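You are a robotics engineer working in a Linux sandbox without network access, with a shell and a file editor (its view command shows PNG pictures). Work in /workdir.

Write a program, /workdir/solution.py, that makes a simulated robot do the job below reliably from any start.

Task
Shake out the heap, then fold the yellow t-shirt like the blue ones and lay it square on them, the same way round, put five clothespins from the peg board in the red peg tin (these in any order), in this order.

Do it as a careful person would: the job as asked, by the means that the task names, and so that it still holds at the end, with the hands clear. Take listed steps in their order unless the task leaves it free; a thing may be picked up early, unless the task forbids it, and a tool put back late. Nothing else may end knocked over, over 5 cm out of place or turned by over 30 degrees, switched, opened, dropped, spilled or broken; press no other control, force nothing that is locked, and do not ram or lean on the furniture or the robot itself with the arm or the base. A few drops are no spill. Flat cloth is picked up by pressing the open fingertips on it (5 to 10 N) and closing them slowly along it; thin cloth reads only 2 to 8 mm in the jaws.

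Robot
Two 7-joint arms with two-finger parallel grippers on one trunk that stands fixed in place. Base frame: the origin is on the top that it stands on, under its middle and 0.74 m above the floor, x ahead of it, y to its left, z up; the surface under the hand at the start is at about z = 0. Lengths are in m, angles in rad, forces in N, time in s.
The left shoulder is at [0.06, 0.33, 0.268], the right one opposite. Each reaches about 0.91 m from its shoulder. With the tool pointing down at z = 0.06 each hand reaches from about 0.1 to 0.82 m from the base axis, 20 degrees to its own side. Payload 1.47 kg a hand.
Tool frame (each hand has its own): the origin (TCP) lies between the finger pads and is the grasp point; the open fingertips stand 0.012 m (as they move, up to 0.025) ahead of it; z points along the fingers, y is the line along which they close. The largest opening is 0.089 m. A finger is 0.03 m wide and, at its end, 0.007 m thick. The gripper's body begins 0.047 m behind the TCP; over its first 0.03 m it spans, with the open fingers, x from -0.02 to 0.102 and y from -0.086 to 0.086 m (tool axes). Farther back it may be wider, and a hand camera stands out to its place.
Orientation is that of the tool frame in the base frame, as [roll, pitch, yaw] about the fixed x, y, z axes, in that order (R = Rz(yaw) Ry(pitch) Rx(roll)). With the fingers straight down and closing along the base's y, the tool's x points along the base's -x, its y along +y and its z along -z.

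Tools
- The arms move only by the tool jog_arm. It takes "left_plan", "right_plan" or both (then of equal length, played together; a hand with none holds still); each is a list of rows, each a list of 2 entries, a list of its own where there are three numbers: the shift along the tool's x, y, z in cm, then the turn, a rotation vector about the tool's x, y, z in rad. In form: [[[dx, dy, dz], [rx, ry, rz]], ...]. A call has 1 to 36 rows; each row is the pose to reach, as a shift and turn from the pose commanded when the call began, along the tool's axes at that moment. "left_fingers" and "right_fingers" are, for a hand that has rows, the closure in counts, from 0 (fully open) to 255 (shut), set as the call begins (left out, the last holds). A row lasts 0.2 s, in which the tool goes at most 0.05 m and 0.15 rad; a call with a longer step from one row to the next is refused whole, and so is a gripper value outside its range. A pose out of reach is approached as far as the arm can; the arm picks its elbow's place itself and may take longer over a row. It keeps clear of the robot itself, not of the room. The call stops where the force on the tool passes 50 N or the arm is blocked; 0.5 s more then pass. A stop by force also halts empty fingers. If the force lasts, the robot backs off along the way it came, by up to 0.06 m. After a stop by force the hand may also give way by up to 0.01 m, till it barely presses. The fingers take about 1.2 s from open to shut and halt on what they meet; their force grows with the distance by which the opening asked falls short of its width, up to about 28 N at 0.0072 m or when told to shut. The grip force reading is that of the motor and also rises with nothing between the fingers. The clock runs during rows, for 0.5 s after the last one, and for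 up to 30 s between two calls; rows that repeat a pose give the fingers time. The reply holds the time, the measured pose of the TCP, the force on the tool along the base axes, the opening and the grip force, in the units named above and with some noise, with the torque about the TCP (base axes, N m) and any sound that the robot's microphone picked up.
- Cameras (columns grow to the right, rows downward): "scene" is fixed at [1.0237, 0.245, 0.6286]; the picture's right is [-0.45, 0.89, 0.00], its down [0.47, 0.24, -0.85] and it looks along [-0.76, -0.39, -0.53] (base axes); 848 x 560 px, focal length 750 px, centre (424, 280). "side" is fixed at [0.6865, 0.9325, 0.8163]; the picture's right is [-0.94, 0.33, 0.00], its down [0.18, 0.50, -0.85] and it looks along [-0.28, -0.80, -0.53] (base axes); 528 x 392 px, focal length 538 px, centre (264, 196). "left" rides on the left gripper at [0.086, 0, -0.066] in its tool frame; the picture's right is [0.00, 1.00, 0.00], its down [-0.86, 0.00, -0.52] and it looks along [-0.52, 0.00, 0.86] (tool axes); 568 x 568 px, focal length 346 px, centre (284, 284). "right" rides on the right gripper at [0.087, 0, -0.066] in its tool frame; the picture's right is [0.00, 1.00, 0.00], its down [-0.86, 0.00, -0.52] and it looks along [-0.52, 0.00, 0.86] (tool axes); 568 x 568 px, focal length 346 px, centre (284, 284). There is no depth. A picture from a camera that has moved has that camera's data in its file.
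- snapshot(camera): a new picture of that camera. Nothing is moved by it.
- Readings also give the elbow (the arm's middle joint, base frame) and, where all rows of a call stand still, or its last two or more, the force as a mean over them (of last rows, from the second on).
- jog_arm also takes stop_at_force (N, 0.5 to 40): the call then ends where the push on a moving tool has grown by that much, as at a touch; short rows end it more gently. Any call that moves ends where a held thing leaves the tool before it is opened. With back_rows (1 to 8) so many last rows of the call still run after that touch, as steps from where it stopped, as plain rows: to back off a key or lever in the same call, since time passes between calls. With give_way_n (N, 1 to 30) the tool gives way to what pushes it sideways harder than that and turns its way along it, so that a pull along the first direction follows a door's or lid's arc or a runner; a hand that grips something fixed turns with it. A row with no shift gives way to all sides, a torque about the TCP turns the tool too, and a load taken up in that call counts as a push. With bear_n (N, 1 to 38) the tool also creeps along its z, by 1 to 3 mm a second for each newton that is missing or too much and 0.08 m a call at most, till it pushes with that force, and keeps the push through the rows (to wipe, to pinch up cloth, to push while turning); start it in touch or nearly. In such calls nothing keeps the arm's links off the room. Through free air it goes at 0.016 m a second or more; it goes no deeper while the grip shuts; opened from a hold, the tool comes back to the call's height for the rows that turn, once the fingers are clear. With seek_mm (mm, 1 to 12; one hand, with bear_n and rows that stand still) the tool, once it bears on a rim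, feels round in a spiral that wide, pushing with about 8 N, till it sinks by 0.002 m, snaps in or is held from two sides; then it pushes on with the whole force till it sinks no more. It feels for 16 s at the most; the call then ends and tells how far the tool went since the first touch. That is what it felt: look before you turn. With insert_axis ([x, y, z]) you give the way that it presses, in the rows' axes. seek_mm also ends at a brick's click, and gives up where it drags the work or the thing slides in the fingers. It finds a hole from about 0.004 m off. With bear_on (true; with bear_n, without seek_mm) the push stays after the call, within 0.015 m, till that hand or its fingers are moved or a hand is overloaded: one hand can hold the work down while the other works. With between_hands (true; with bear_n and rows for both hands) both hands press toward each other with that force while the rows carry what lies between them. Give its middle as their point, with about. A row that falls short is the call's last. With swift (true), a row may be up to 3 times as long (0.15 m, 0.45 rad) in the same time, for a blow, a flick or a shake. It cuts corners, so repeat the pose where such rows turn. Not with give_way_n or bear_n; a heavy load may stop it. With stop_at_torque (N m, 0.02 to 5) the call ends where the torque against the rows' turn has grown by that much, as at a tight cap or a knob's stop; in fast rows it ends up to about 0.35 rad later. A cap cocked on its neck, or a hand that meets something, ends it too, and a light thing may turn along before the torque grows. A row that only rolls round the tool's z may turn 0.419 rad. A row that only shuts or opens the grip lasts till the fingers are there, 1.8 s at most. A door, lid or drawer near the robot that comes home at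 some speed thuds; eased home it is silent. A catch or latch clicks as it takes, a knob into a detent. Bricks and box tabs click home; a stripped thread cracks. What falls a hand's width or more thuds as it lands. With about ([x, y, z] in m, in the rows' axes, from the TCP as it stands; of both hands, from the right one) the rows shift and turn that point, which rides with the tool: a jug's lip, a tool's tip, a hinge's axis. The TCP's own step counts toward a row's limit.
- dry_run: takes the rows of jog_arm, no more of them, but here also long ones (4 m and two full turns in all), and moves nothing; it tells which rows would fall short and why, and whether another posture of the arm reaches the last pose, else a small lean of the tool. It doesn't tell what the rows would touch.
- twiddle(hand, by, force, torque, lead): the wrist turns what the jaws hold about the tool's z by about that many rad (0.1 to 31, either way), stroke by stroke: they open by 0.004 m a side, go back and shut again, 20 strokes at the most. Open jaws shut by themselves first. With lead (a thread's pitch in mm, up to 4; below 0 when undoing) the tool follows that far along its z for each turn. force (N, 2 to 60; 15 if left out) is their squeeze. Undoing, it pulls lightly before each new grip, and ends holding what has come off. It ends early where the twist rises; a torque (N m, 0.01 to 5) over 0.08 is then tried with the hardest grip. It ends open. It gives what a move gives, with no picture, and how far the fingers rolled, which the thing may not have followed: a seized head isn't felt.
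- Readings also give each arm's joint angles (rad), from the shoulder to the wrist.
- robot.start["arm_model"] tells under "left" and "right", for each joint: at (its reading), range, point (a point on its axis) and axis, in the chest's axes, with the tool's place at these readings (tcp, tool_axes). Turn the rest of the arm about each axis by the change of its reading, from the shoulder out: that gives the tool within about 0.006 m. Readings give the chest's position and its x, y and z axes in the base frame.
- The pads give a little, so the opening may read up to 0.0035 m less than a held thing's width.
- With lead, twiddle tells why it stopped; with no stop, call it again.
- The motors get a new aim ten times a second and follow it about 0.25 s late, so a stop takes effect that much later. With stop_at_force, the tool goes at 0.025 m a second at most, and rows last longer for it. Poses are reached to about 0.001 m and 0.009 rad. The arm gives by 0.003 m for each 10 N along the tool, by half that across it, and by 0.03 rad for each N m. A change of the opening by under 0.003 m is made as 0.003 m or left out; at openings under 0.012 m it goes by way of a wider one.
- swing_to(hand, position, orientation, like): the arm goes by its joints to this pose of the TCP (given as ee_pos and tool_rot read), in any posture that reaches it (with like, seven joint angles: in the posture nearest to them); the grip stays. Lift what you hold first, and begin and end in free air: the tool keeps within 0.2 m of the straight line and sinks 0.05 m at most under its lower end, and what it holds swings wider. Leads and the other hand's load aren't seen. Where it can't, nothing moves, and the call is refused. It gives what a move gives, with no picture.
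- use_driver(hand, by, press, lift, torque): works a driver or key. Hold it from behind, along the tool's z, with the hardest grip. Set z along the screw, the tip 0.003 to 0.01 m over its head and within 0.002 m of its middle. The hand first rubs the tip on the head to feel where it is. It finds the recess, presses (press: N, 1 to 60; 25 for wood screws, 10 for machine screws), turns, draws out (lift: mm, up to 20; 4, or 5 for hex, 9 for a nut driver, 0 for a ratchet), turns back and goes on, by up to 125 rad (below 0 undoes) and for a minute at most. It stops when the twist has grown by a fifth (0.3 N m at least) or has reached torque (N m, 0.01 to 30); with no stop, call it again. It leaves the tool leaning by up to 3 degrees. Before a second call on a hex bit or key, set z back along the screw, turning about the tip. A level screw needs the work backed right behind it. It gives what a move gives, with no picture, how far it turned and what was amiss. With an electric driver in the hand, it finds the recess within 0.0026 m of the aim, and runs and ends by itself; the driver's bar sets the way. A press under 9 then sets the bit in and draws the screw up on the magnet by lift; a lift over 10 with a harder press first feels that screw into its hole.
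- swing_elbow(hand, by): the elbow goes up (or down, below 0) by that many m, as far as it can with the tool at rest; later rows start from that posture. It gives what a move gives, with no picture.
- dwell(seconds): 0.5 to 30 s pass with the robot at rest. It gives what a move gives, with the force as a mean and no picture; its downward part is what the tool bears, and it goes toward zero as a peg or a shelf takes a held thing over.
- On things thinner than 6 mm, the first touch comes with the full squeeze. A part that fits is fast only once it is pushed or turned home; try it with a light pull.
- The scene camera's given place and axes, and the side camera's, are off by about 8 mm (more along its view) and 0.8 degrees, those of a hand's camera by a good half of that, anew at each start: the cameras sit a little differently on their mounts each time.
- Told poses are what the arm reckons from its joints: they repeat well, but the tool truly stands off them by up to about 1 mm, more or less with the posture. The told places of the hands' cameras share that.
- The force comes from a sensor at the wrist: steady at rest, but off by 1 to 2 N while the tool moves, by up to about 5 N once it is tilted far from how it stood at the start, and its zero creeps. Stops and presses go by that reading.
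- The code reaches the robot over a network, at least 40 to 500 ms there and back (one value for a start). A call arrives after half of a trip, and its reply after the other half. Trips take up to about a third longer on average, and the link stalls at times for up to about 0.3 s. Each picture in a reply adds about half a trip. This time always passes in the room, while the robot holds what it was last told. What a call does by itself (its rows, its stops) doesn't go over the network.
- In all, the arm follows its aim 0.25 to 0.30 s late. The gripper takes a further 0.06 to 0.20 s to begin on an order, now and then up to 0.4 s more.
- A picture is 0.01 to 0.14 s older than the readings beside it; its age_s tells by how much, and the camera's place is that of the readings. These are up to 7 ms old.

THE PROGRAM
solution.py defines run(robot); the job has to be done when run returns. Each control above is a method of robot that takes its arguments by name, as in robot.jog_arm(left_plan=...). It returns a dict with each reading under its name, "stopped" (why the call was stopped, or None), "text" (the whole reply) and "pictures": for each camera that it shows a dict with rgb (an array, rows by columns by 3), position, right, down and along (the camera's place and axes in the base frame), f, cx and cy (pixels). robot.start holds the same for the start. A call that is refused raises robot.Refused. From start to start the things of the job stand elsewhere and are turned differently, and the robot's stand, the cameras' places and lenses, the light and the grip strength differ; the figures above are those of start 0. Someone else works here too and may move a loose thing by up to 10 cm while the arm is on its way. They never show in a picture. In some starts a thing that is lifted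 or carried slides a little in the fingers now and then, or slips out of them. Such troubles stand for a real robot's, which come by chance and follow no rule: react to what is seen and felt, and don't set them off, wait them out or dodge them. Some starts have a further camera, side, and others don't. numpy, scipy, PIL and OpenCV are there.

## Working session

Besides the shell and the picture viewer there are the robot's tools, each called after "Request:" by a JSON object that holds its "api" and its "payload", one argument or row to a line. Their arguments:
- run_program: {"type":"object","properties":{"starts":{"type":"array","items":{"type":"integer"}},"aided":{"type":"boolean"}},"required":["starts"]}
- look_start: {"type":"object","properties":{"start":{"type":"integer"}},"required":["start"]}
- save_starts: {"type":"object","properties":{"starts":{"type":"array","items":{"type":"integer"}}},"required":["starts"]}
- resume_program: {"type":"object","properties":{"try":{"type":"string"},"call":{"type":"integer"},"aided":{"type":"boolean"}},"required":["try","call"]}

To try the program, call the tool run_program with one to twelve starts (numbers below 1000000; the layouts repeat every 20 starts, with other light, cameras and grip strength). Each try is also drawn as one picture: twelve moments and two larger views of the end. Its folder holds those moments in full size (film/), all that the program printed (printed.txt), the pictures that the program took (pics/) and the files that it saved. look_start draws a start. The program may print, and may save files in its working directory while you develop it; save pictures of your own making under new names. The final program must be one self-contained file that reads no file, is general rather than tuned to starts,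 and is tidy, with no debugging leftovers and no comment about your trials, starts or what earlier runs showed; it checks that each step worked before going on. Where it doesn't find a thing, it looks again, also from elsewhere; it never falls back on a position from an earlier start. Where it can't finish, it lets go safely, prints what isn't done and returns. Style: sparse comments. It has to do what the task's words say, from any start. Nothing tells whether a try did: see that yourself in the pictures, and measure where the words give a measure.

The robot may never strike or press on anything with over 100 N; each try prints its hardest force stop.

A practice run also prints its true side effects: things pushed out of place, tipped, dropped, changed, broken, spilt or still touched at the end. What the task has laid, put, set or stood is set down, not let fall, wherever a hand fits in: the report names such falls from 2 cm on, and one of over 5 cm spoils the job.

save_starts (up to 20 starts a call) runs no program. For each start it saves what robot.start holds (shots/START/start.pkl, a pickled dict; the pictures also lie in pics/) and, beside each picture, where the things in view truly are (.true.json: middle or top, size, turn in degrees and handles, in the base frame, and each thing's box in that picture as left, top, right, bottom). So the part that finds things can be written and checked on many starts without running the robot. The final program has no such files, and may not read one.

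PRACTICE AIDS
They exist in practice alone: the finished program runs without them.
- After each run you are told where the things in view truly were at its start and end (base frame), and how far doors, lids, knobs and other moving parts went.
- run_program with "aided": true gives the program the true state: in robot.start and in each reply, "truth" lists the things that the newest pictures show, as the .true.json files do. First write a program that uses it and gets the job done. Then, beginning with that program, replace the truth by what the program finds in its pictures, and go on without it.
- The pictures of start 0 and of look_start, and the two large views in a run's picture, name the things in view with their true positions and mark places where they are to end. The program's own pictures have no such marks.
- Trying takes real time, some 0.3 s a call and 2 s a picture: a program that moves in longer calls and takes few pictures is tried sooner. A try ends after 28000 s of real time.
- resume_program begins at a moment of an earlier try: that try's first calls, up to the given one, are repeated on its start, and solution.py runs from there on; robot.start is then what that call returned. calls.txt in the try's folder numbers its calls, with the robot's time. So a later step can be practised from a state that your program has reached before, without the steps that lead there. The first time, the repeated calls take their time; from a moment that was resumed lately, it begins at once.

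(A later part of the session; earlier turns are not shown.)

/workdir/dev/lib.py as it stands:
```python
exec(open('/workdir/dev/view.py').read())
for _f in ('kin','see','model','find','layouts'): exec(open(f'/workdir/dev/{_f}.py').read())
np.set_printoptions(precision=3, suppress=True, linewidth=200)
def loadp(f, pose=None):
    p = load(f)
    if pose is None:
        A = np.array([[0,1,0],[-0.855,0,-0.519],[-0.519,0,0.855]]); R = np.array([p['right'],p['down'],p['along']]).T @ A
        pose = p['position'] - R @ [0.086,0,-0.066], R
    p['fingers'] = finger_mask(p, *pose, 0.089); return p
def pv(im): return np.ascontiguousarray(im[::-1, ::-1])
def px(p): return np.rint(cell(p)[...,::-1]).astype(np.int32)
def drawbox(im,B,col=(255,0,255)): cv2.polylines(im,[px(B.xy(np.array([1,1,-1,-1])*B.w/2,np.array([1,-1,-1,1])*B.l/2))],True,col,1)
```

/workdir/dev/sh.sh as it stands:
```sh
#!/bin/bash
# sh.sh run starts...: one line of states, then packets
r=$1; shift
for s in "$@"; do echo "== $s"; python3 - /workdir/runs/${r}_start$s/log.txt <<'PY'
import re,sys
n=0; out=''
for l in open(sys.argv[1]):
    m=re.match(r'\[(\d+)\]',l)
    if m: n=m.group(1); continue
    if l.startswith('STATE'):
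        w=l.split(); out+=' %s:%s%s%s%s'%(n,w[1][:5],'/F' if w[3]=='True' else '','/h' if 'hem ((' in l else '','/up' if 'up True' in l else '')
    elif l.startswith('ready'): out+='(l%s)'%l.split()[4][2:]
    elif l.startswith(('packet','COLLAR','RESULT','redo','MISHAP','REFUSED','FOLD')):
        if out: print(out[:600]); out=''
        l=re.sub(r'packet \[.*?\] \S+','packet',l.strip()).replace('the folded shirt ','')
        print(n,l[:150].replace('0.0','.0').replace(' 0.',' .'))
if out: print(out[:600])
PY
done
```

Request:
{"api": "run_program", "payload": {
  "starts": [123,124,127,128,129,130,132,134,136,139,140,142]
}}

```text
start 123: the program ran to its end; ended at 1501 s after 849 calls; force stops 1, the hardest at 50 N; side effects: none; picture: runs/033_start123/film.png
truly, at the start (base frame, m): yellow t-shirt middle [0.527, 0.139, 0.035], its own corners (two of the hem, then the upper outer ends) [[0.483, 0.147, 0.001], [0.533, 0.167, 0.002], [0.643, 0.149, 0.001], [0.487, 0.082, 0.001]], the middle of its top edge [0.557, 0.14, 0.057], 18% lying open; clothespin middle [0.678, -0.109, 0.016], turned 170.0 degrees; peg tin top [0.321, -0.098, 0.004], turned 81.0 degrees; clothespin middle [0.667, -0.155, 0.016], turned -4.0 degrees; clothespin middle [0.655, -0.248, 0.016], turned -9.0 degrees; clothespin middle [0.666, -0.202, 0.016], turned 175.0 degrees; clothespin middle [0.657, -0.296, 0.016], turned -2.0 degrees; washing tub middle [0.369, -0.331, 0.035], turned -1.0 degrees; red peg tin middle [0.321, -0.098, 0.025], turned 81.0 degrees; peg board middle [0.664, -0.202, 0.004], turned -6.0 degrees
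truly, at the end (base frame, m): yellow t-shirt middle [0.563, 0.551, 0.055], its own corners (two of the hem, then the upper outer ends) [[0.484, 0.547, 0.05], [0.503, 0.592, 0.05], [0.53, 0.619, 0.055], [0.525, 0.48, 0.05]], the middle of its top edge [0.455, 0.589, 0.038], 27% lying open; clothespin middle [0.345, -0.102, 0.012], turned 82.0 degrees; peg tin top [0.321, -0.098, 0.004], turned 81.0 degrees; clothespin middle [0.307, -0.097, 0.012], turned -98.0 degrees; clothespin middle [0.328, -0.097, 0.012], turned -98.0 degrees; clothespin middle [0.34, -0.092, 0.028], turned 105.0 degrees; clothespin middle [0.307, -0.102, 0.028], turned 104.0 degrees; washing tub middle [0.369, -0.331, 0.035], turned -1.0 degrees; red peg tin middle [0.321, -0.098, 0.025], turned 81.0 degrees; peg board middle [0.664, -0.202, 0.004], turned -6.0 degrees; folded blue t-shirt middle [0.534, 0.553, 0.01], turned 73.0 degrees
Done.

start 124: the program ran to its end; ended at 1131 s after 568 calls; force stops 0; side effects: none; picture: runs/033_start124/film.png
truly, at the start (base frame, m): yellow t-shirt middle [0.531, 0.143, 0.032], its own corners (two of the hem, then the upper outer ends) [[0.535, 0.064, 0.001], [0.527, 0.136, 0.001], [0.629, 0.192, 0.001], [0.454, 0.088, 0.001]], the middle of its top edge [0.554, 0.227, 0.006], 20% lying open; clothespin middle [0.639, -0.215, 0.016], turned -7.0 degrees; peg tin top [0.326, -0.129, 0.004], turned 84.0 degrees; clothespin middle [0.636, -0.262, 0.016], turned 174.0 degrees; clothespin middle [0.624, -0.308, 0.016], turned -12.0 degrees; clothespin middle [0.65, -0.121, 0.016], turned 176.0 degrees; clothespin middle [0.651, -0.169, 0.016], turned 169.0 degrees; red peg tin middle [0.326, -0.129, 0.025], turned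 84.0 degrees
truly, at the end (base frame, m): yellow t-shirt middle [0.524, 0.446, 0.055], its own corners (two of the hem, then the upper outer ends) [[0.438, 0.419, 0.05], [0.47, 0.465, 0.049], [0.497, 0.392, 0.065], [0.539, 0.358, 0.06]], the middle of its top edge [0.401, 0.457, 0.043], 27% lying open; clothespin middle [0.348, -0.133, 0.012], turned -96.0 degrees; peg tin top [0.326, -0.129, 0.004], turned 84.0 degrees; clothespin middle [0.309, -0.13, 0.012], turned 84.0 degrees; clothespin middle [0.329, -0.132, 0.012], turned -96.0 degrees; clothespin middle [0.343, -0.124, 0.028], turned -72.0 degrees; clothespin middle [0.311, -0.136, 0.028], turned 108.0 degrees; washing tub middle [0.392, -0.312, 0.035], turned -1.0 degrees; red peg tin middle [0.326, -0.129, 0.025], turned 84.0 degrees; peg board middle [0.641, -0.215, 0.004], turned 172.0 degrees; folded blue t-shirt middle [0.511, 0.449, 0.031], turned 90.0 degrees; folded blue t-shirt middle [0.51, 0.458, 0.01], turned 88.0 degrees
Done.

start 127: the program ran to its end; ended at 1066 s after 532 calls; force stops 0; side effects: none; picture: runs/033_start127/film.png
truly, at the start (base frame, m): yellow t-shirt middle [0.553, 0.141, 0.035], its own corners (two of the hem, then the upper outer ends) [[0.597, 0.133, 0.001], [0.547, 0.113, 0.002], [0.437, 0.13, 0.001], [0.593, 0.198, 0.001]], the middle of its top edge [0.523, 0.14, 0.057], 18% lying open; clothespin middle [0.59, -0.322, 0.016], turned -28.0 degrees; peg tin top [0.381, -0.126, 0.004], turned 79.0 degrees; clothespin middle [0.629, -0.236, 0.016], turned -23.0 degrees; clothespin middle [0.665, -0.15, 0.016], turned 160.0 degrees; clothespin middle [0.653, -0.196, 0.016], turned 153.0 degrees; clothespin middle [0.614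, -0.281, 0.016], turned 158.0 degrees; red peg tin middle [0.381, -0.126, 0.025], turned 79.0 degrees; washing tub middle [0.337, -0.317, 0.035], turned -2.0 degrees
truly, at the end (base frame, m): yellow t-shirt middle [0.598, 0.454, 0.054], its own corners (two of the hem, then the upper outer ends) [[0.512, 0.439, 0.051], [0.538, 0.496, 0.049], [0.555, 0.424, 0.061], [0.578, 0.375, 0.058]], the middle of its top edge [0.483, 0.473, 0.043], 28% lying open; clothespin middle [0.402, -0.131, 0.012], turned 79.0 degrees; peg tin top [0.381, -0.126, 0.004], turned 79.0 degrees; clothespin middle [0.365, -0.121, 0.012], turned -102.0 degrees; clothespin middle [0.385, -0.124, 0.012], turned -101.0 degrees; clothespin middle [0.399, -0.122, 0.028], turned -78.0 degrees; clothespin middle [0.366, -0.132, 0.028], turned 102.0 degrees; washing tub middle [0.337, -0.317, 0.035], turned -2.0 degrees; red peg tin middle [0.381, -0.126, 0.025], turned 79.0 degrees; peg board middle [0.631, -0.237, 0.004], turned 156.0 degrees; folded blue t-shirt middle [0.591, 0.445, 0.031], turned 88.0 degrees; folded blue t-shirt middle [0.593, 0.457, 0.01], turned 85.0 degrees
Done.

start 128: the program ran to its end; ended at 1738 s after 924 calls; force stops 0; side effects: none; picture: runs/033_start128/film.png
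truly, at the start (base frame, m): yellow t-shirt middle [0.527, 0.139, 0.035], its own corners (two of the hem, then the upper outer ends) [[0.483, 0.147, 0.001], [0.533, 0.167, 0.002], [0.643, 0.15, 0.001], [0.487, 0.082, 0.001]], the middle of its top edge [0.557, 0.14, 0.057], 18% lying open; clothespin middle [0.636, -0.343, 0.016], turned -10.0 degrees; peg tin top [0.33, -0.115, 0.004], turned 73.0 degrees; clothespin middle [0.657, -0.156, 0.016], turned 178.0 degrees; clothespin middle [0.648, -0.249, 0.016], turned -5.0 degrees; clothespin middle [0.659, -0.203, 0.016], turned 171.0 degrees; clothespin middle [0.647, -0.296, 0.016], turned 176.0 degrees; washing tub middle [0.371, -0.329, 0.035], turned 2.0 degrees; red peg tin middle [0.33, -0.115, 0.025], turned 73.0 degrees; peg board middle [0.65, -0.25, 0.004], turned 174.0 degrees
truly, at the end (base frame, m): yellow t-shirt middle [0.559, 0.541, 0.054], its own corners (two of the hem, then the upper outer ends) [[0.493, 0.504, 0.053], [0.489, 0.557, 0.053], [0.537, 0.484, 0.063], [0.568, 0.46, 0.053]], the middle of its top edge [0.453, 0.488, 0.044], 28% lying open; clothespin middle [0.352, -0.121, 0.012], turned -107.0 degrees; peg tin top [0.33, -0.115, 0.004], turned 73.0 degrees; clothespin middle [0.314, -0.109, 0.012], turned -107.0 degrees; clothespin middle [0.333, -0.116, 0.015], turned 73.0 degrees; clothespin middle [0.349, -0.113, 0.031], turned -84.0 degrees; clothespin middle [0.315, -0.118, 0.031], turned 97.0 degrees; washing tub middle [0.371, -0.329, 0.035], turned 2.0 degrees; red peg tin middle [0.33, -0.115, 0.025], turned 73.0 degrees; peg board middle [0.65, -0.25, 0.004], turned 174.0 degrees; folded blue t-shirt middle [0.552, 0.537, 0.031], turned 120.0 degrees; folded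 blue t-shirt middle [0.548, 0.537, 0.01], turned 115.0 degrees
Done.

start 129: the program ran to its end; ended at 437 s after 252 calls; force stops 0; side effects: none; picture: runs/033_start129/film.png
truly, at the start (base frame, m): yellow t-shirt middle [0.549, 0.137, 0.032], its own corners (two of the hem, then the upper outer ends) [[0.545, 0.216, 0.001], [0.553, 0.144, 0.001], [0.451, 0.087, 0.001], [0.626, 0.192, 0.001]], the middle of its top edge [0.526, 0.052, 0.006], 21% lying open; clothespin middle [0.622, -0.185, 0.016], turned -163.0 degrees; peg tin top [0.374, -0.113, 0.004], turned 89.0 degrees; clothespin middle [0.643, -0.277, 0.016], turned 14.0 degrees; clothespin middle [0.639, -0.23, 0.016], turned -170.0 degrees; clothespin middle [0.657, -0.322, 0.016], turned -165.0 degrees; clothespin middle [0.662, -0.369, 0.016], turned 9.0 degrees; red peg tin middle [0.374, -0.113, 0.025], turned 89.0 degrees; folded blue t-shirt middle [0.504, 0.451, 0.031], turned 112.0 degrees; folded blue t-shirt middle [0.502, 0.459, 0.01], turned 110.0 degrees
truly, at the end (base frame, m): yellow t-shirt middle [0.509, 0.451, 0.053], its own corners (two of the hem, then the upper outer ends) [[0.436, 0.409, 0.05], [0.423, 0.476, 0.049], [0.489, 0.414, 0.062], [0.513, 0.358, 0.053]], the middle of its top edge [0.398, 0.41, 0.042], 29% lying open; clothespin middle [0.396, -0.112, 0.012], turned -91.0 degrees; peg tin top [0.374, -0.113, 0.004], turned 89.0 degrees; clothespin middle [0.356, -0.112, 0.012], turned -91.0 degrees; clothespin middle [0.377, -0.117, 0.015], turned 89.0 degrees; clothespin middle [0.392, -0.109, 0.031], turned -71.0 degrees; clothespin middle [0.362, -0.121, 0.031], turned 112.0 degrees; washing tub middle [0.378, -0.314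, 0.035], turned -1.0 degrees; red peg tin middle [0.374, -0.113, 0.025], turned 89.0 degrees; peg board middle [0.645, -0.276, 0.004], turned -167.0 degrees; folded blue t-shirt middle [0.504, 0.451, 0.031], turned 112.0 degrees; folded blue t-shirt middle [0.502, 0.459, 0.01], turned 110.0 degrees
Done.

start 130: the program ran to its end; ended at 867 s after 498 calls; force stops 0; side effects: none; picture: runs/033_start130/film.png
truly, at the start (base frame, m): yellow t-shirt middle [0.553, 0.141, 0.035], its own corners (two of the hem, then the upper outer ends) [[0.597, 0.133, 0.001], [0.547, 0.113, 0.002], [0.437, 0.13, 0.001], [0.593, 0.198, 0.001]], the middle of its top edge [0.523, 0.14, 0.057], 18% lying open; clothespin middle [0.679, -0.135, 0.016], turned 163.0 degrees; peg tin top [0.363, -0.094, 0.004], turned 66.0 degrees; clothespin middle [0.634, -0.269, 0.016], turned 161.0 degrees; clothespin middle [0.647, -0.223, 0.016], turned -20.0 degrees; clothespin middle [0.669, -0.181, 0.016], turned 156.0 degrees; clothespin middle [0.611, -0.31, 0.016], turned -25.0 degrees; washing tub middle [0.346, -0.326, 0.035], turned 4.0 degrees; peg board middle [0.649, -0.224, 0.004], turned 159.0 degrees; red peg tin middle [0.363, -0.094, 0.025], turned 66.0 degrees
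truly, at the end (base frame, m): yellow t-shirt middle [0.55, 0.453, 0.054], its own corners (two of the hem, then the upper outer ends) [[0.472, 0.439, 0.052], [0.492, 0.504, 0.054], [0.516, 0.422, 0.051], [0.53, 0.375, 0.054]], the middle of its top edge [0.432, 0.463, 0.043], 30% lying open; clothespin middle [0.383, -0.104, 0.012], turned 66.0 degrees; peg tin top [0.363, -0.094, 0.004], turned 66.0 degrees; clothespin middle [0.348, -0.085, 0.012], turned -113.0 degrees; clothespin middle [0.362, -0.094, 0.012], turned -113.0 degrees; clothespin middle [0.383, -0.093, 0.028], turned -90.0 degrees; clothespin middle [0.348, -0.095, 0.028], turned 90.0 degrees; washing tub middle [0.346, -0.326, 0.035], turned 4.0 degrees; red peg tin middle [0.363, -0.094, 0.025], turned 66.0 degrees; peg board middle [0.649, -0.224, 0.004], turned 159.0 degrees; folded blue t-shirt middle [0.541, 0.451, 0.031], turned 85.0 degrees; folded blue t-shirt middle [0.542, 0.463, 0.01], turned 82.0 degrees
Done.

start 132: the program ran to its end; ended at 507 s after 251 calls; force stops 0; side effects: none; picture: runs/033_start132/film.png
truly, at the start (base frame, m): yellow t-shirt middle [0.549, 0.137, 0.032], its own corners (two of the hem, then the upper outer ends) [[0.545, 0.216, 0.001], [0.553, 0.144, 0.001], [0.451, 0.087, 0.001], [0.626, 0.192, 0.001]], the middle of its top edge [0.526, 0.052, 0.006], 21% lying open; clothespin middle [0.646, -0.127, 0.016], turned 166.0 degrees; peg tin top [0.348, -0.125, 0.004], turned 94.0 degrees; clothespin middle [0.632, -0.172, 0.016], turned -8.0 degrees; clothespin middle [0.612, -0.312, 0.016], turned -6.0 degrees; clothespin middle [0.613, -0.264, 0.016], turned -13.0 degrees; clothespin middle [0.628, -0.219,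 0.016], turned 171.0 degrees; washing tub middle [0.368, -0.312, 0.035], turned -1.0 degrees; red peg tin middle [0.348, -0.125, 0.025], turned 94.0 degrees; peg board middle [0.626, -0.219, 0.004], turned -10.0 degrees
truly, at the end (base frame, m): yellow t-shirt middle [0.532, 0.503, 0.055], its own corners (two of the hem, then the upper outer ends) [[0.456, 0.485, 0.054], [0.475, 0.522, 0.05], [0.523, 0.505, 0.057], [0.526, 0.433, 0.059]], the middle of its top edge [0.417, 0.507, 0.043], 29% lying open; clothespin middle [0.367, -0.121, 0.012], turned 94.0 degrees; peg tin top [0.348, -0.125, 0.004], turned 94.0 degrees; clothespin middle [0.328, -0.124, 0.012], turned -86.0 degrees; clothespin middle [0.344, -0.122, 0.012], turned -86.0 degrees; clothespin middle [0.365, -0.115, 0.028], turned 117.0 degrees; clothespin middle [0.334, -0.13, 0.028], turned 116.0 degrees; washing tub middle [0.368, -0.312, 0.035], turned -1.0 degrees; red peg tin middle [0.348, -0.125, 0.025], turned 94.0 degrees; peg board middle [0.626, -0.219, 0.004], turned -10.0 degrees; folded blue t-shirt middle [0.52, 0.505, 0.031], turned 91.0 degrees; folded blue t-shirt middle [0.521, 0.514, 0.01], turned 88.0 degrees
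Done.

start 134: the program ran to its end; ended at 681 s after 402 calls; force stops 0; side effects: none; picture: runs/033_start134/film.png
truly, at the start (base frame, m): yellow t-shirt middle [0.531, 0.143, 0.032], its own corners (two of the hem, then the upper outer ends) [[0.535, 0.064, 0.001], [0.527, 0.136, 0.001], [0.629, 0.192, 0.001], [0.454, 0.088, 0.001]], the middle of its top edge [0.554, 0.227, 0.006], 20% lying open; clothespin middle [0.625, -0.306, 0.016], turned -17.0 degrees; peg tin top [0.378, -0.106, 0.004], turned 114.0 degrees; clothespin middle [0.666, -0.171, 0.016], turned 162.0 degrees; clothespin middle [0.649, -0.215, 0.016], turned -12.0 degrees; clothespin middle [0.62, -0.353, 0.016], turned -10.0 degrees; clothespin middle [0.642, -0.261, 0.016], turned 167.0 degrees; washing tub middle [0.382, -0.317, 0.035], turned -2.0 degrees; red peg tin middle [0.378, -0.106, 0.025], turned 114.0 degrees
truly, at the end (base frame, m): yellow t-shirt middle [0.58, 0.496, 0.054], its own corners (two of the hem, then the upper outer ends) [[0.495, 0.468, 0.048], [0.514, 0.5, 0.055], [0.539, 0.442, 0.051], [0.668, 0.46, 0.055]], the middle of its top edge [0.469, 0.449, 0.043], 28% lying open; clothespin middle [0.399, -0.098, 0.012], turned 113.0 degrees; peg tin top [0.378, -0.106, 0.004], turned 114.0 degrees; clothespin middle [0.363, -0.114, 0.012], turned -67.0 degrees; clothespin middle [0.382, -0.104, 0.012], turned -66.0 degrees; clothespin middle [0.392, -0.093, 0.028], turned -44.0 degrees; clothespin middle [0.368, -0.117, 0.028], turned -44.0 degrees; washing tub middle [0.382, -0.317, 0.035], turned -2.0 degrees; red peg tin middle [0.378, -0.106, 0.025], turned 114.0 degrees; peg board middle [0.64, -0.261, 0.004], turned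 -14.0 degrees; folded blue t-shirt middle [0.574, 0.49, 0.031], turned 116.0 degrees; folded blue t-shirt middle [0.572, 0.5, 0.01], turned 113.0 degrees
Done.

start 136: the program ran to its end; ended at 1468 s after 834 calls; force stops 0; side effects: none; picture: runs/033_start136/film.png
truly, at the start (base frame, m): yellow t-shirt middle [0.553, 0.14, 0.035], its own corners (two of the hem, then the upper outer ends) [[0.597, 0.133, 0.001], [0.547, 0.113, 0.002], [0.437, 0.13, 0.001], [0.593, 0.198, 0.001]], the middle of its top edge [0.523, 0.14, 0.057], 18% lying open; clothespin middle [0.618, -0.062, 0.016], turned -169.0 degrees; peg tin top [0.373, -0.117, 0.004], turned 109.0 degrees; clothespin middle [0.624, -0.109, 0.016], turned 17.0 degrees; clothespin middle [0.646, -0.201, 0.016], turned 12.0 degrees; clothespin middle [0.665, -0.245, 0.016], turned 19.0 degrees; clothespin middle [0.64, -0.154, 0.016], turned -164.0 degrees; washing tub middle [0.384, -0.315, 0.035], turned 0.0 degrees; red peg tin middle [0.373, -0.117, 0.025], turned 109.0 degrees; peg board middle [0.638, -0.154, 0.004], turned 15.0 degrees; folded blue t-shirt middle [0.537, 0.499, 0.031], turned 72.0 degrees
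truly, at the end (base frame, m): yellow t-shirt middle [0.542, 0.503, 0.055], its own corners (two of the hem, then the upper outer ends) [[0.483, 0.516, 0.048], [0.508, 0.557, 0.045], [0.483, 0.489, 0.065], [0.516, 0.411, 0.052]], the middle of its top edge [0.438, 0.553, 0.041], 29% lying open; clothespin middle [0.396, -0.109, 0.012], turned -70.0 degrees; peg tin top [0.373, -0.117, 0.004], turned 109.0 degrees; clothespin middle [0.36, -0.126, 0.012], turned 109.0 degrees; clothespin middle [0.38, -0.116, 0.012], turned -71.0 degrees; clothespin middle [0.386, -0.102, 0.028], turned -48.0 degrees; clothespin middle [0.359, -0.124, 0.028], turned -47.0 degrees; washing tub middle [0.384, -0.315, 0.035], turned 0.0 degrees; red peg tin middle [0.373, -0.117, 0.025], turned 109.0 degrees; peg board middle [0.638, -0.154, 0.004], turned 15.0 degrees; folded blue t-shirt middle [0.541, 0.5, 0.031], turned 72.0 degrees; folded blue t-shirt middle [0.542, 0.506, 0.01], turned 70.0 degrees
Done.

start 139: the program ran to its end; ended at 432 s after 236 calls; force stops 0; side effects: none; picture: runs/033_start139/film.png
truly, at the start (base frame, m): yellow t-shirt middle [0.531, 0.143, 0.032], its own corners (two of the hem, then the upper outer ends) [[0.535, 0.064, 0.001], [0.527, 0.136, 0.001], [0.629, 0.192, 0.001], [0.454, 0.088, 0.001]], the middle of its top edge [0.554, 0.227, 0.006], 20% lying open; clothespin middle [0.652, -0.236, 0.016], turned 5.0 degrees; peg tin top [0.334, -0.109, 0.004], turned 117.0 degrees; clothespin middle [0.656, -0.33, 0.016], turned 0.0 degrees; clothespin middle [0.644, -0.142, 0.016], turned -172.0 degrees; clothespin middle [0.655, -0.188, 0.016], turned -179.0 degrees; clothespin middle [0.659, -0.282, 0.016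], turned -174.0 degrees; washing tub middle [0.356, -0.317, 0.035], turned -2.0 degrees; red peg tin middle [0.334, -0.109, 0.025], turned 117.0 degrees; peg board middle [0.654, -0.236, 0.004], turned -176.0 degrees
truly, at the end (base frame, m): yellow t-shirt middle [0.583, 0.52, 0.053], its own corners (two of the hem, then the upper outer ends) [[0.537, 0.528, 0.05], [0.555, 0.572, 0.05], [0.567, 0.558, 0.053], [0.524, 0.479, 0.052]], the middle of its top edge [0.468, 0.558, 0.032], 31% lying open; clothespin middle [0.355, -0.1, 0.012], turned -64.0 degrees; peg tin top [0.334, -0.109, 0.004], turned 117.0 degrees; clothespin middle [0.319, -0.118, 0.012], turned -63.0 degrees; clothespin middle [0.34, -0.107, 0.012], turned 116.0 degrees; clothespin middle [0.351, -0.094, 0.028], turned 135.0 degrees; clothespin middle [0.326, -0.123, 0.028], turned -39.0 degrees; washing tub middle [0.356, -0.317, 0.035], turned -2.0 degrees; red peg tin middle [0.334, -0.109, 0.025], turned 117.0 degrees; peg board middle [0.654, -0.236, 0.004], turned -176.0 degrees; folded blue t-shirt middle [0.58, 0.518, 0.031], turned 71.0 degrees
Done.

start 140: the program ran to its end; ended at 1038 s after 597 calls; force stops 0; side effects: none; picture: runs/033_start140/film.png
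truly, at the start (base frame, m): yellow t-shirt middle [0.427, 0.139, 0.035], its own corners (two of the hem, then the upper outer ends) [[0.383, 0.147, 0.001], [0.433, 0.167, 0.002], [0.543, 0.149, 0.001], [0.387, 0.082, 0.001]], the middle of its top edge [0.457, 0.14, 0.057], 18% lying open; clothespin middle [0.554, -0.382, 0.016], turned 0.0 degrees; peg tin top [0.247, -0.099, 0.004], turned 90.0 degrees; clothespin middle [0.556, -0.335, 0.016], turned -174.0 degrees; clothespin middle [0.541, -0.195, 0.016], turned -172.0 degrees; clothespin middle [0.549, -0.288, 0.016], turned 5.0 degrees; clothespin middle [0.551, -0.241, 0.016], turned -179.0 degrees; peg board middle [0.551, -0.288, 0.004], turned -176.0 degrees; washing tub middle [0.304, -0.313, 0.035], turned -1.0 degrees; red peg tin middle [0.247, -0.099, 0.025], turned 90.0 degrees
truly, at the end (base frame, m): yellow t-shirt middle [0.485, 0.532, 0.054], its own corners (two of the hem, then the upper outer ends) [[0.416, 0.509, 0.057], [0.422, 0.564, 0.05], [0.471, 0.526, 0.046], [0.492, 0.441, 0.056]], the middle of its top edge [0.357, 0.519, 0.042], 29% lying open; clothespin middle [0.27, -0.1, 0.012], turned -91.0 degrees; peg tin top [0.247, -0.099, 0.004], turned 90.0 degrees; clothespin middle [0.231, -0.098, 0.012], turned -91.0 degrees; clothespin middle [0.247, -0.101, 0.012], turned 90.0 degrees; clothespin middle [0.265, -0.093, 0.028], turned -68.0 degrees; clothespin middle [0.233, -0.106, 0.028], turned 113.0 degrees; washing tub middle [0.304, -0.313, 0.035], turned -1.0 degrees; peg board middle [0.551, -0.288, 0.004], turned -176.0 degrees; folded blue t-shirt middle [0.475, 0.541, 0.031], turned 94.0 degrees; red peg tin middle [0.247, -0.099, 0.025], turned 90.0 degrees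; folded blue t-shirt middle [0.472, 0.541, 0.01], turned 92.0 degrees
Done.

start 142: the program ran to its end; ended at 1078 s after 601 calls; force stops 2, the hardest at 50 N; side effects: none; picture: runs/033_start142/film.png
truly, at the start (base frame, m): yellow t-shirt middle [0.531, 0.143, 0.032], its own corners (two of the hem, then the upper outer ends) [[0.535, 0.064, 0.001], [0.527, 0.136, 0.001], [0.629, 0.192, 0.001], [0.454, 0.088, 0.001]], the middle of its top edge [0.554, 0.227, 0.006], 20% lying open; clothespin middle [0.601, -0.207, 0.016], turned -20.0 degrees; peg tin top [0.361, -0.105, 0.004], turned 80.0 degrees; clothespin middle [0.594, -0.254, 0.016], turned -13.0 degrees; clothespin middle [0.62, -0.164, 0.016], turned 164.0 degrees; clothespin middle [0.63, -0.117, 0.016], turned -15.0 degrees; clothespin middle [0.649, -0.074, 0.016], turned 159.0 degrees; washing tub middle [0.316, -0.322, 0.035], turned -2.0 degrees; red peg tin middle [0.361, -0.105, 0.025], turned 80.0 degrees; peg board middle [0.618, -0.163, 0.004], turned -17.0 degrees
truly, at the end (base frame, m): yellow t-shirt middle [0.548, 0.503, 0.054], its own corners (two of the hem, then the upper outer ends) [[0.495, 0.433, 0.049], [0.469, 0.51, 0.049], [0.544, 0.47, 0.047], [0.576, 0.425, 0.052]], the middle of its top edge [0.439, 0.446, 0.043], 31% lying open; clothespin middle [0.379, -0.11, 0.012], turned 80.0 degrees; peg tin top [0.361, -0.105, 0.004], turned 80.0 degrees; clothespin middle [0.345, -0.1, 0.012], turned -100.0 degrees; clothespin middle [0.361, -0.107, 0.012], turned 80.0 degrees; clothespin middle [0.38, -0.102, 0.028], turned 103.0 degrees; clothespin middle [0.345, -0.105, 0.028], turned -77.0 degrees; washing tub middle [0.316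, -0.322, 0.035], turned -2.0 degrees; red peg tin middle [0.361, -0.105, 0.025], turned 80.0 degrees; peg board middle [0.618, -0.163, 0.004], turned -17.0 degrees; folded blue t-shirt middle [0.534, 0.501, 0.031], turned 116.0 degrees; folded blue t-shirt middle [0.532, 0.51, 0.01], turned 113.0 degrees
Done.
```

```bash
cd /workdir/dev; ./sh.sh 033 123 124 127 128 129 130 132 134 136 139 140 142 | uniq | cut -c1-330
```

```text
== 123
 13:None 24:tip 35:tip/up 51:ends/up 67:sleev/h 85:cross/h
90 MISHAP stopped in row 9 (right hand): the force on the tool passed its limit at 50 N (the readings are from after the stop); the commanded pose is now
 95:None/up 106:tip/h 126:hem/h 145:hem/F/h 160:cross/h 176:hem/F/h(l419) 191:hem/F/h(l414) 202:stret/F/h(l404) 218:sleev/h 237:hem/F/h(l431) 248:stret/F/h(l407)
248 FOLD 0
300 packet size .179 .217 outer .184 .224 fill .958 out .003 motif .0042 [.01 .04] creases .041
313 packet size .18 .216 outer .185 .226 fill .955 out .007 motif .0041 [.009 .039] creases .037
326 packet size .181 .21 outer .187 .223 fill .958 out .009 motif .0043 [-.006  .05 ] creases .04
326 COLLAR -.012 [-.033 -0.11 ]
326 RESULT off [-.006 -.008] turn -8.0 edges [-.005 -.008  .015  .007] blue .013 None
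326 redo does not lie square on the pile
 331:None/up 345:tip 357:tip/up 374:ends/up 386:tip 402:ends/h 423:cross/h 438:hem/F/h(l416) 452:hem/F/h(l407) 468:hem/F/h(l405) 480:stret/F/h(l386) 496:hem/F/h(l408) 508:stret/F/h(l404)
508 FOLD 0
559 packet size .187 .211 outer .194 .219 fill .947 out .007 motif .0041 [.004 .038] creases .034
571 packet size .186 .211 outer .191 .22 fill .948 out .008 motif .004 [.003 .038] creases .041
584 packet size .188 .201 outer .199 .214 fill .953 out .011 motif .004 [-.008  .046] creases .041
584 COLLAR -.007 [-.03  -0.104]
584 RESULT off [-.009 -.005] turn -8.0 edges [-.002 -.012  .012  .013] blue .048 has not the size of the blue ones
584 redo does not lie square on the pile
 589:None/up 602:tip/up 614:tip/up 633:ends/up 649:sleev/h 670:cross/h 685:hem/F/h(l402) 696:stret/F/h(l411)
696 FOLD .001
745 packet size .179 .217 outer .186 .222 fill .944 out .005 motif .0041 [.011 .038] creases .036
757 packet size .18 .217 outer .186 .223 fill .948 out .004 motif .0041 [.01  .038] creases .041
769 packet size .176 .214 outer .185 .221 fill .957 out .006 motif .0041 [.002 .043] creases .037
769 COLLAR -.007 [-.001 -0.106]
769 RESULT off [.004 .001] turn 1.0 edges [-.001 -.005 -.004 -.003] blue .015 None
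== 124
 11:None 22:tip/up 39:ends/h 54:cross/h 68:hem/F/h(l417) 79:stret/F/h(l406)
79 FOLD 0
127 packet size .186 .217 outer .193 .226 fill .919 out .006 motif .0038 [-0.     .035] creases .037
127 redo is not square
 130:None/up 141:tip 152:tip/up 170:ends 187:sleev/h 203:hem/F/h(l432) 217:hem/F/h(l428)
217 FOLD 0
268 packet size .168 .21 outer .172 .216 fill .961 out .003 motif .0039 [.002 .042] creases .056
280 packet size .168 .209 outer .174 .216 fill .973 out .006 motif .0039 [.002 .041] creases .074
292 packet size .179 .21 outer .182 .218 fill .958 out .004 motif .004 [-.007  .051] creases .088
292 COLLAR -.01 [-.024 -0.11 ]
292 RESULT off [-.007 -.006] turn -4.0 edges [-.009 -.008  .011  .006] blue .0 is not smooth
292 redo is not smooth
 295:None/up 308:tip/up 319:tip/up 336:ends/h/up 352:hem/F 372:sleev/h 387:hem/F/h(l432) 402:hem/F/h(l428) 413:stret/F/h(l404)
413 FOLD .001
462 packet size .166 .225 outer .171 .236 fill .927 out .009 motif .004 [.01  .038] creases .035
475 packet size .166 .224 outer .17 .236 fill .934 out .009 motif .004 [.011 .037] creases .046
488 packet size .172 .223 outer .178 .232 fill .949 out .005 motif .004 [-.005  .046] creases .088
488 COLLAR -.01 [-.008 -0.111]
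488 RESULT off [.002 .001] turn .0 edges [-.002  .003 -.007  .005] blue .0 is not smooth
== 127
 13:None
18 MISHAP the pinch caught no cloth
 22:None 33:tip 44:tip 62:ends/h 77:cross/h 92:hem/F/h(l431) 104:stret/F/h(l408)
104 FOLD 0
153 packet size .18 .209 outer .196 .22 fill .9 out .012 motif .0031 [.005 .04 ] creases .104
153 redo is not square
 156:None/up 167:tip 183:ends/h 199:cross/h 214:hem/F/h(l427) 226:stret/F/h(l42)
226 FOLD 0
274 packet size .187 .208 outer .203 .218 fill .936 out .011 motif .0037 [.008 .044] creases .129
274 redo is not smooth
 277:None/up 288:tip 300:tip 318:ends 336:sleev/h 352:cross/h 366:hem/F/h(l421) 378:stret/F/h(l415)
378 FOLD .001
426 packet size .18 .216 outer .19 .22 fill .945 out .006 motif .0039 [.012 .041] creases .11
438 packet size .178 .217 outer .188 .222 fill .951 out .007 motif .0038 [.01  .041] creases .11
450 packet size .181 .218 outer .186 .223 fill .957 out .003 motif .004 [.001 .046] creases .084
450 COLLAR .0 [-.021 -0.11 ]
450 RESULT off [-.008 -.002] turn -7.0 edges [-.004 -.002  .008  .004] blue .0 is not smooth
== 128
 13:None 24:tip 35:tip 50:ends/h 66:cross/h 82:hem/F/h(l421) 94:stret/F/h(l405)
94 FOLD 0
142 packet size .201 .216 outer .21 .23 fill .928 out .012 motif .0042 [.009 .045] creases .038
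154 packet size .199 .216 outer .21 .23 fill .931 out .012 motif .004 [.009 .046] creases .058
166 packet size .2 .212 outer .207 .226 fill .949 out .012 motif .0042 [-.003  .053] creases .05
166 COLLAR .007 [ .028 -.098]
166 RESULT off [.009 .006] turn 6.5 edges [ .013 -0.     .006  .002] blue .0 None
166 redo the collar does not lie in the middle
 171:None/up 184:tip/up 195:tip 211:ends 228:sleev/h/up 244:hem/F/h(l428) 256:stret/F/h(l4)
256 FOLD 0
305 packet size .219 .23 outer .232 .24 fill .921 out .007 motif .0038 [-.002  .042] creases .038
305 redo has not the size of the blue ones
 308:None/up 319:tip 330:tip/up 346:ends/F/h/up 361:hem/F/h(l435) 373:stret/F/h(l397) 388:hem/F/h(l425) 400:stret/F/h(l42)
400 FOLD .001
451 packet size .184 .218 outer .186 .228 fill .955 out .005 motif .0041 [.007 .039] creases .024
464 packet size .181 .218 outer .186 .227 fill .959 out .006 motif .0039 [.006 .043] creases .053
476 packet size .203 .218 outer .208 .228 fill .942 out .008 motif .0042 [-.006  .048] creases .113
476 COLLAR -.006 [-.015 -0.109]
476 RESULT off [-.003 -.001] turn -3.5 edges [ .006 -.004  .013  .001] blue .0 is not smooth
476 redo is not smooth
 481:None/up 494:tip/up 505:tip 522:ends 534:tip 551:ends/h/up 567:hem/F/h(l412) 581:hem/F/h(l431) 593:stret/F/h(l416)
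593 FOLD .002
642 packet size .198 .211 outer .202 .223 fill .954 out .01 motif .0039 [-.001  .04 ] creases .028
654 packet size .197 .214 outer .202 .226 fill .953 out .01 motif .0038 [-.002  .042] creases .046
666 packet size .199 .211 outer .208 .222 fill .955 out .007 motif .004 [-.008  .049] creases .036
666 COLLAR -.001 [ .014 -0.106]
666 RESULT off [ .011 -.001] turn 2.5 edges [ .024 -.01  -.004  .001] blue .0 None
666 redo does not lie square on the pile
 671:None/up 684:tip/up 695:tip 711:ends 727:sleev/h 742:hem/F/h(l432) 757:hem/F/h(l43) 769:stret/F/h(l412)
769 FOLD .003
817 packet size .188 .222 outer .193 .236 fill .944 out .011 motif .0042 [.004 .043] creases .028
831 packet size .188 .221 outer .193 .234 fill .946 out .009 motif .0041 [.005 .045] creases .045
843 packet size .186 .218 outer .189 .228 fill .956 out .008 motif .0041 [-.007  .052] creases .048
843 COLLAR -.004 [-.014 -0.11 ]
843 RESULT off [-.003 -.002] turn -3.5 edges [-.005 -.005  .003  .002] blue .0 None
== 129
 11:None 22:tip/up 40:ends/up 57:sleev/h 72:cross/h 87:hem/F/h(l436) 98:stret/F/h(l427)
98 FOLD 0
147 packet size .194 .22 outer .198 .231 fill .952 out .008 motif .0045 [.008 .043] creases .023
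159 packet size .194 .221 outer .201 .233 fill .951 out .009 motif .0044 [.008 .044] creases .036
172 packet size .193 .219 outer .196 .233 fill .956 out .01 motif .0045 [-.001  .048] creases .029
172 COLLAR .008 [-.005 -0.116]
172 RESULT off [-.002 -.006] turn -6.0 edges [ .005 -.003  .008  .006] blue .0 None
== 130
 11:None 22:tip 33:tip 50:sleev 61:tip 79:ends 90:tip 109:ends/up 125:sleev/h 143:cross/h 158:hem/F/h(l426) 170:stret/F/h(l409)
170 FOLD 0
219 packet size .195 .228 outer .204 .241 fill .927 out .008 motif .0043 [.012 .037] creases .05
231 packet size .197 .228 outer .204 .241 fill .926 out .009 motif .0043 [.011 .038] creases .068
243 packet size .197 .227 outer .209 .236 fill .93 out .007 motif .0043 [.01  .041] creases .048
243 COLLAR .014 [-.006 -0.123]
243 RESULT off [-.007 -.009] turn -6.5 edges [ .011 -.004  .01   .017] blue .0 is not square
243 redo is not square
 246:None/up 259:tip/up 270:tip/up 287:ends/up 304:sleev/h 321:cross/h 335:hem/F/h(l423) 346:stret/F/h(l414)
346 FOLD 0
394 packet size .195 .22 outer .202 .227 fill .947 out .006 motif .0044 [.008 .04 ] creases .029
407 packet size .196 .22 outer .204 .228 fill .948 out .006 motif .0044 [.009 .039] creases .032
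419 packet size .195 .223 outer .204 .233 fill .958 out .009 motif .0044 [-.001  .046] creases .033
419 COLLAR .001 [-.007 -0.113]
419 RESULT off [-.003 -.001] turn -2.5 edges [ .006 -.002  .006  .005] blue .0 None
== 132
 11:None 22:tip/up 41:ends/up 57:sleev/h 72:cross/h 87:hem/F/h(l424) 99:stret/F/h(l404)
99 FOLD 0
148 packet size .18 .213 outer .194 .223 fill .936 out .009 motif .004 [.007 .037] creases .051
160 packet size .181 .211 outer .194 .222 fill .94 out .01 motif .0039 [.005 .037] creases .062
172 packet size .188 .214 outer .198 .22 fill .946 out .007 motif .0041 [-0.     .045] creases .033
172 COLLAR -.006 [-.004 -0.107]
172 RESULT off [-.001 -0.   ] turn 1.5 edges [ .001 -.007  .011  .001] blue .0 None
== 134
 13:None
19 MISHAP stopped in row 4 (left hand): the held thing left the tool; the commanded pose is now the measured one
 23:None 34:tip 52:ends 69:sleev/h 88:hem/F/h(l431) 100:stret/F/h(l392) 115:hem/F/h(l417) 127:stret/F/h(l407)
127 FOLD 0
176 packet size .21 .216 outer .229 .228 fill .899 out .009 motif .0038 [.013 .039] creases .09
176 redo has not the size of the blue ones
 179:None/up 190:tip 201:tip/up 217:ends/h/up 236:hem/F/h(l435) 248:stret/F/h(l406)
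248 FOLD 0
298 packet size .184 .219 outer .19 .229 fill .943 out .006 motif .0042 [.012 .049] creases .032
311 packet size .184 .221 outer .189 .229 fill .942 out .005 motif .0041 [.013 .05 ] creases .062
323 packet size .187 .218 outer .2 .224 fill .942 out .007 motif .0042 [.002 .056] creases .033
323 COLLAR .004 [-.007 -0.115]
323 RESULT off [-.003 -.006] turn -4.5 edges [-.002 -.003  .013  .011] blue .0 None
== 136
 13:None 24:tip 35:tip 53:ends 64:tip/up 81:ends/up 92:tip/up 110:ends/up 121:tip 140:ends 157:sleev/h 173:hem/F/h(l436) 187:hem/F/h(l422) 200:stret/F/h(l394) 215:hem/F/h(l426) 227:stret/F/h(l399)
227 FOLD 0
275 packet size .187 .221 outer .196 .236 fill .923 out .013 motif .0038 [.011 .038] creases .067
275 redo is not square
 278:None/up 289:tip 300:tip/up 315:ends/up 326:tip 344:ends 359:sleev/h 375:hem/F/h(l431) 386:stret/F/h(l404)
386 FOLD 0
437 packet size .18 .212 outer .184 .224 fill .933 out .01 motif .0037 [.001 .042] creases .102
449 packet size .182 .211 outer .186 .223 fill .932 out .01 motif .0036 [0.    .041] creases .091
461 packet size .179 .209 outer .185 .221 fill .947 out .01 motif .0038 [-.013  .051] creases .097
461 COLLAR .005 [-.011 -0.106]
461 RESULT off [-.005 -.002] turn -6.0 edges [-.006 -.007  .003 -0.   ] blue .013 is not smooth
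461 redo is not smooth
 464:None/up 477:tip 488:tip 507:ends 522:sleev/h 537:hem/F/h(l436) 548:stret/F/h(l405)
548 FOLD .001
597 packet size .168 .214 outer .171 .222 fill .903 out .008 motif .004 [.013 .021] creases .049
597 redo is not square
 600:None/up 611:tip 622:tip 639:ends 654:sleev/h 669:hem/F/h(l433) 680:stret/F/h(l404)
680 FOLD .002
730 packet size .186 .217 outer .196 .226 fill .956 out .007 motif .0038 [.01  .039] creases .046
741 packet size .186 .216 outer .196 .229 fill .957 out .009 motif .0039 [.01  .038] creases .059
754 packet size .192 .212 outer .202 .22 fill .945 out .008 motif .0039 [-.009  .048] creases .066
754 COLLAR -.009 [-.026 -0.112]
754 RESULT off [-.005 -.008] turn -7.0 edges [ .005 -.006  .017  .014] blue .013 None
== 139
 13:None 24:tip/up 40:ends/h 56:cross/h 71:hem/F/h(l418) 83:stret/F/h(l412)
83 FOLD 0
133 packet size .186 .23 outer .196 .239 fill .952 out .005 motif .0038 [.004 .03 ] creases .037
144 packet size .189 .228 outer .197 .238 fill .955 out .006 motif .0037 [.005 .03 ] creases .044
157 packet size .191 .228 outer .197 .239 fill .954 out .008 motif .004 [-.002  .033] creases .033
157 COLLAR .01 [-.001 -0.122]
157 RESULT off [-.002 -.008] turn -4.5 edges [ .004 -.002  .003  .016] blue .0 None
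== 140
 13:None 24:tip 35:tip 53:ends/up 69:sleev/h 85:cross/h 102:hem/F/h(l427) 115:stret/F/h(l407)
115 FOLD 0
163 MISHAP stopped in row 1 (left hand): the arm was blocked (arm near the other arm); the commanded pose is now the measured one
170 redo stopped in row 1 (left hand): the arm was blocked (arm near the other arm); the commanded pose is now the measured one
 175:None/up
185 MISHAP picture a move fell short
 189:tip 200:tip/up 217:ends/up 234:sleev/h 249:cross/h 265:hem/F/h(l423) 277:stret/F/h(l413)
277 FOLD 0
324 MISHAP a move fell short
330 MISHAP picture a move fell short
336 redo a move fell short
 341:None/up
351 MISHAP picture a move fell short
 355:tip 366:tip 384:ends/up 401:sleev/h 417:cross/h 431:hem/F/h(l428) 442:stret/F/h(l423)
442 FOLD .001
492 packet size .184 .221 outer .193 .229 fill .932 out .007 motif .0039 [.009 .036] creases .086
504 packet size .182 .223 outer .189 .232 fill .939 out .004 motif .0037 [.01  .037] creases .094
517 packet size .183 .229 outer .193 .237 fill .95 out .006 motif .004 [.003 .045] creases .067
517 COLLAR -.002 [ .009 -0.12 ]
517 RESULT off [ .007 -.006] turn 2.0 edges [ .004 -.007 -.003  .011] blue .0 None
== 142
 13:None 24:tip/up 42:ends/h 57:cross/h 72:hem/F/h(l429) 83:stret/F/h(l415)
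83 FOLD 0
133 packet size .2 .208 outer .205 .228 fill .908 out .015 motif .0041 [.01  .036] creases .087
133 redo is not square
 136:None/up 147:tip 158:tip 177:ends 188:tip 203:ends 219:sleev/h 235:hem/F/h(l438)
240 MISHAP stopped in row 4 (left hand): the force on the tool passed its limit at 50 N (the readings are from after the stop); the commanded pose is now 
 244:None/F/h(l434) 258:hem/F/h(l43) 269:stret/F/h(l412)
269 FOLD 0
318 packet size .165 .214 outer .181 .218 fill .868 out .009 motif .0037 [.001 .04 ] creases .062
318 redo is not square
 321:None/up 332:tip 343:tip 360:ends/h
364 MISHAP stopped in row 4 (right hand): the force on the tool passed its limit at 50 N (the readings are from after the stop) (hand on the other arm); t
 370:None 382:tip 399:ends 414:sleev/h 432:hem/F/h(l431) 444:stret/F/h(l407)
444 FOLD .001
495 packet size .192 .216 outer .2 .224 fill .95 out .01 motif .004 [.002 .039] creases .045
508 packet size .189 .218 outer .197 .228 fill .954 out .009 motif .0039 [.002 .041] creases .082
520 packet size .197 .222 outer .203 .23 fill .951 out .006 motif .004 [-.008  .049] creases .071
520 COLLAR -.006 [-0.    -0.111]
520 RESULT off [ .003 -0.   ] turn 1.5 edges [ .011 -.004  .002  .004] blue .0 None
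```

```bash
cd /workdir/dev; cp ../solution.py sol_033.py; cp job.py job_v33.py; cp base.py base_v33.py; cat pl.py; python3 pl.py $(for s in 123 124 127 128 129 130 132 134 136 139 140 142; do echo 033_start$s; done)
```

```text
# pl.py run starts: the last picture of the pile with the pile's outline from before
exec(open('/workdir/dev/lib.py').read())
ims=[]
for d in sys.argv[1:]:
    fs=[f for f in pics(d,'left') if load(f)['along'][2]<-0.95]
    Bs=[find_pile(loadp(f)) for f in fs if load(f)['position'][1]>0.4 and load(f)['position'][2]<0.58]
    Bs=[B for B in Bs if B]
    if not Bs: continue
    B=Bs[-1]; p=loadp(fs[-1]); r=0.0011
    im=ortho(p,0.042,x=(B.c[0]-0.17,B.c[0]+0.17),y=(B.c[1]-0.17,B.c[1]+0.17),res=r)
    q=B.xy(np.array([1,1,-1,-1])*B.w/2,np.array([1,-1,-1,1])*B.l/2); q=np.rint((B.c+0.17-q)/r)[:,::-1].astype(np.int32)
    im=label(im,d); cv2.polylines(im,[q],True,(255,0,255),1); ims.append(im)
tile([ims[i:i+6] for i in range(0,len(ims),6)])
```

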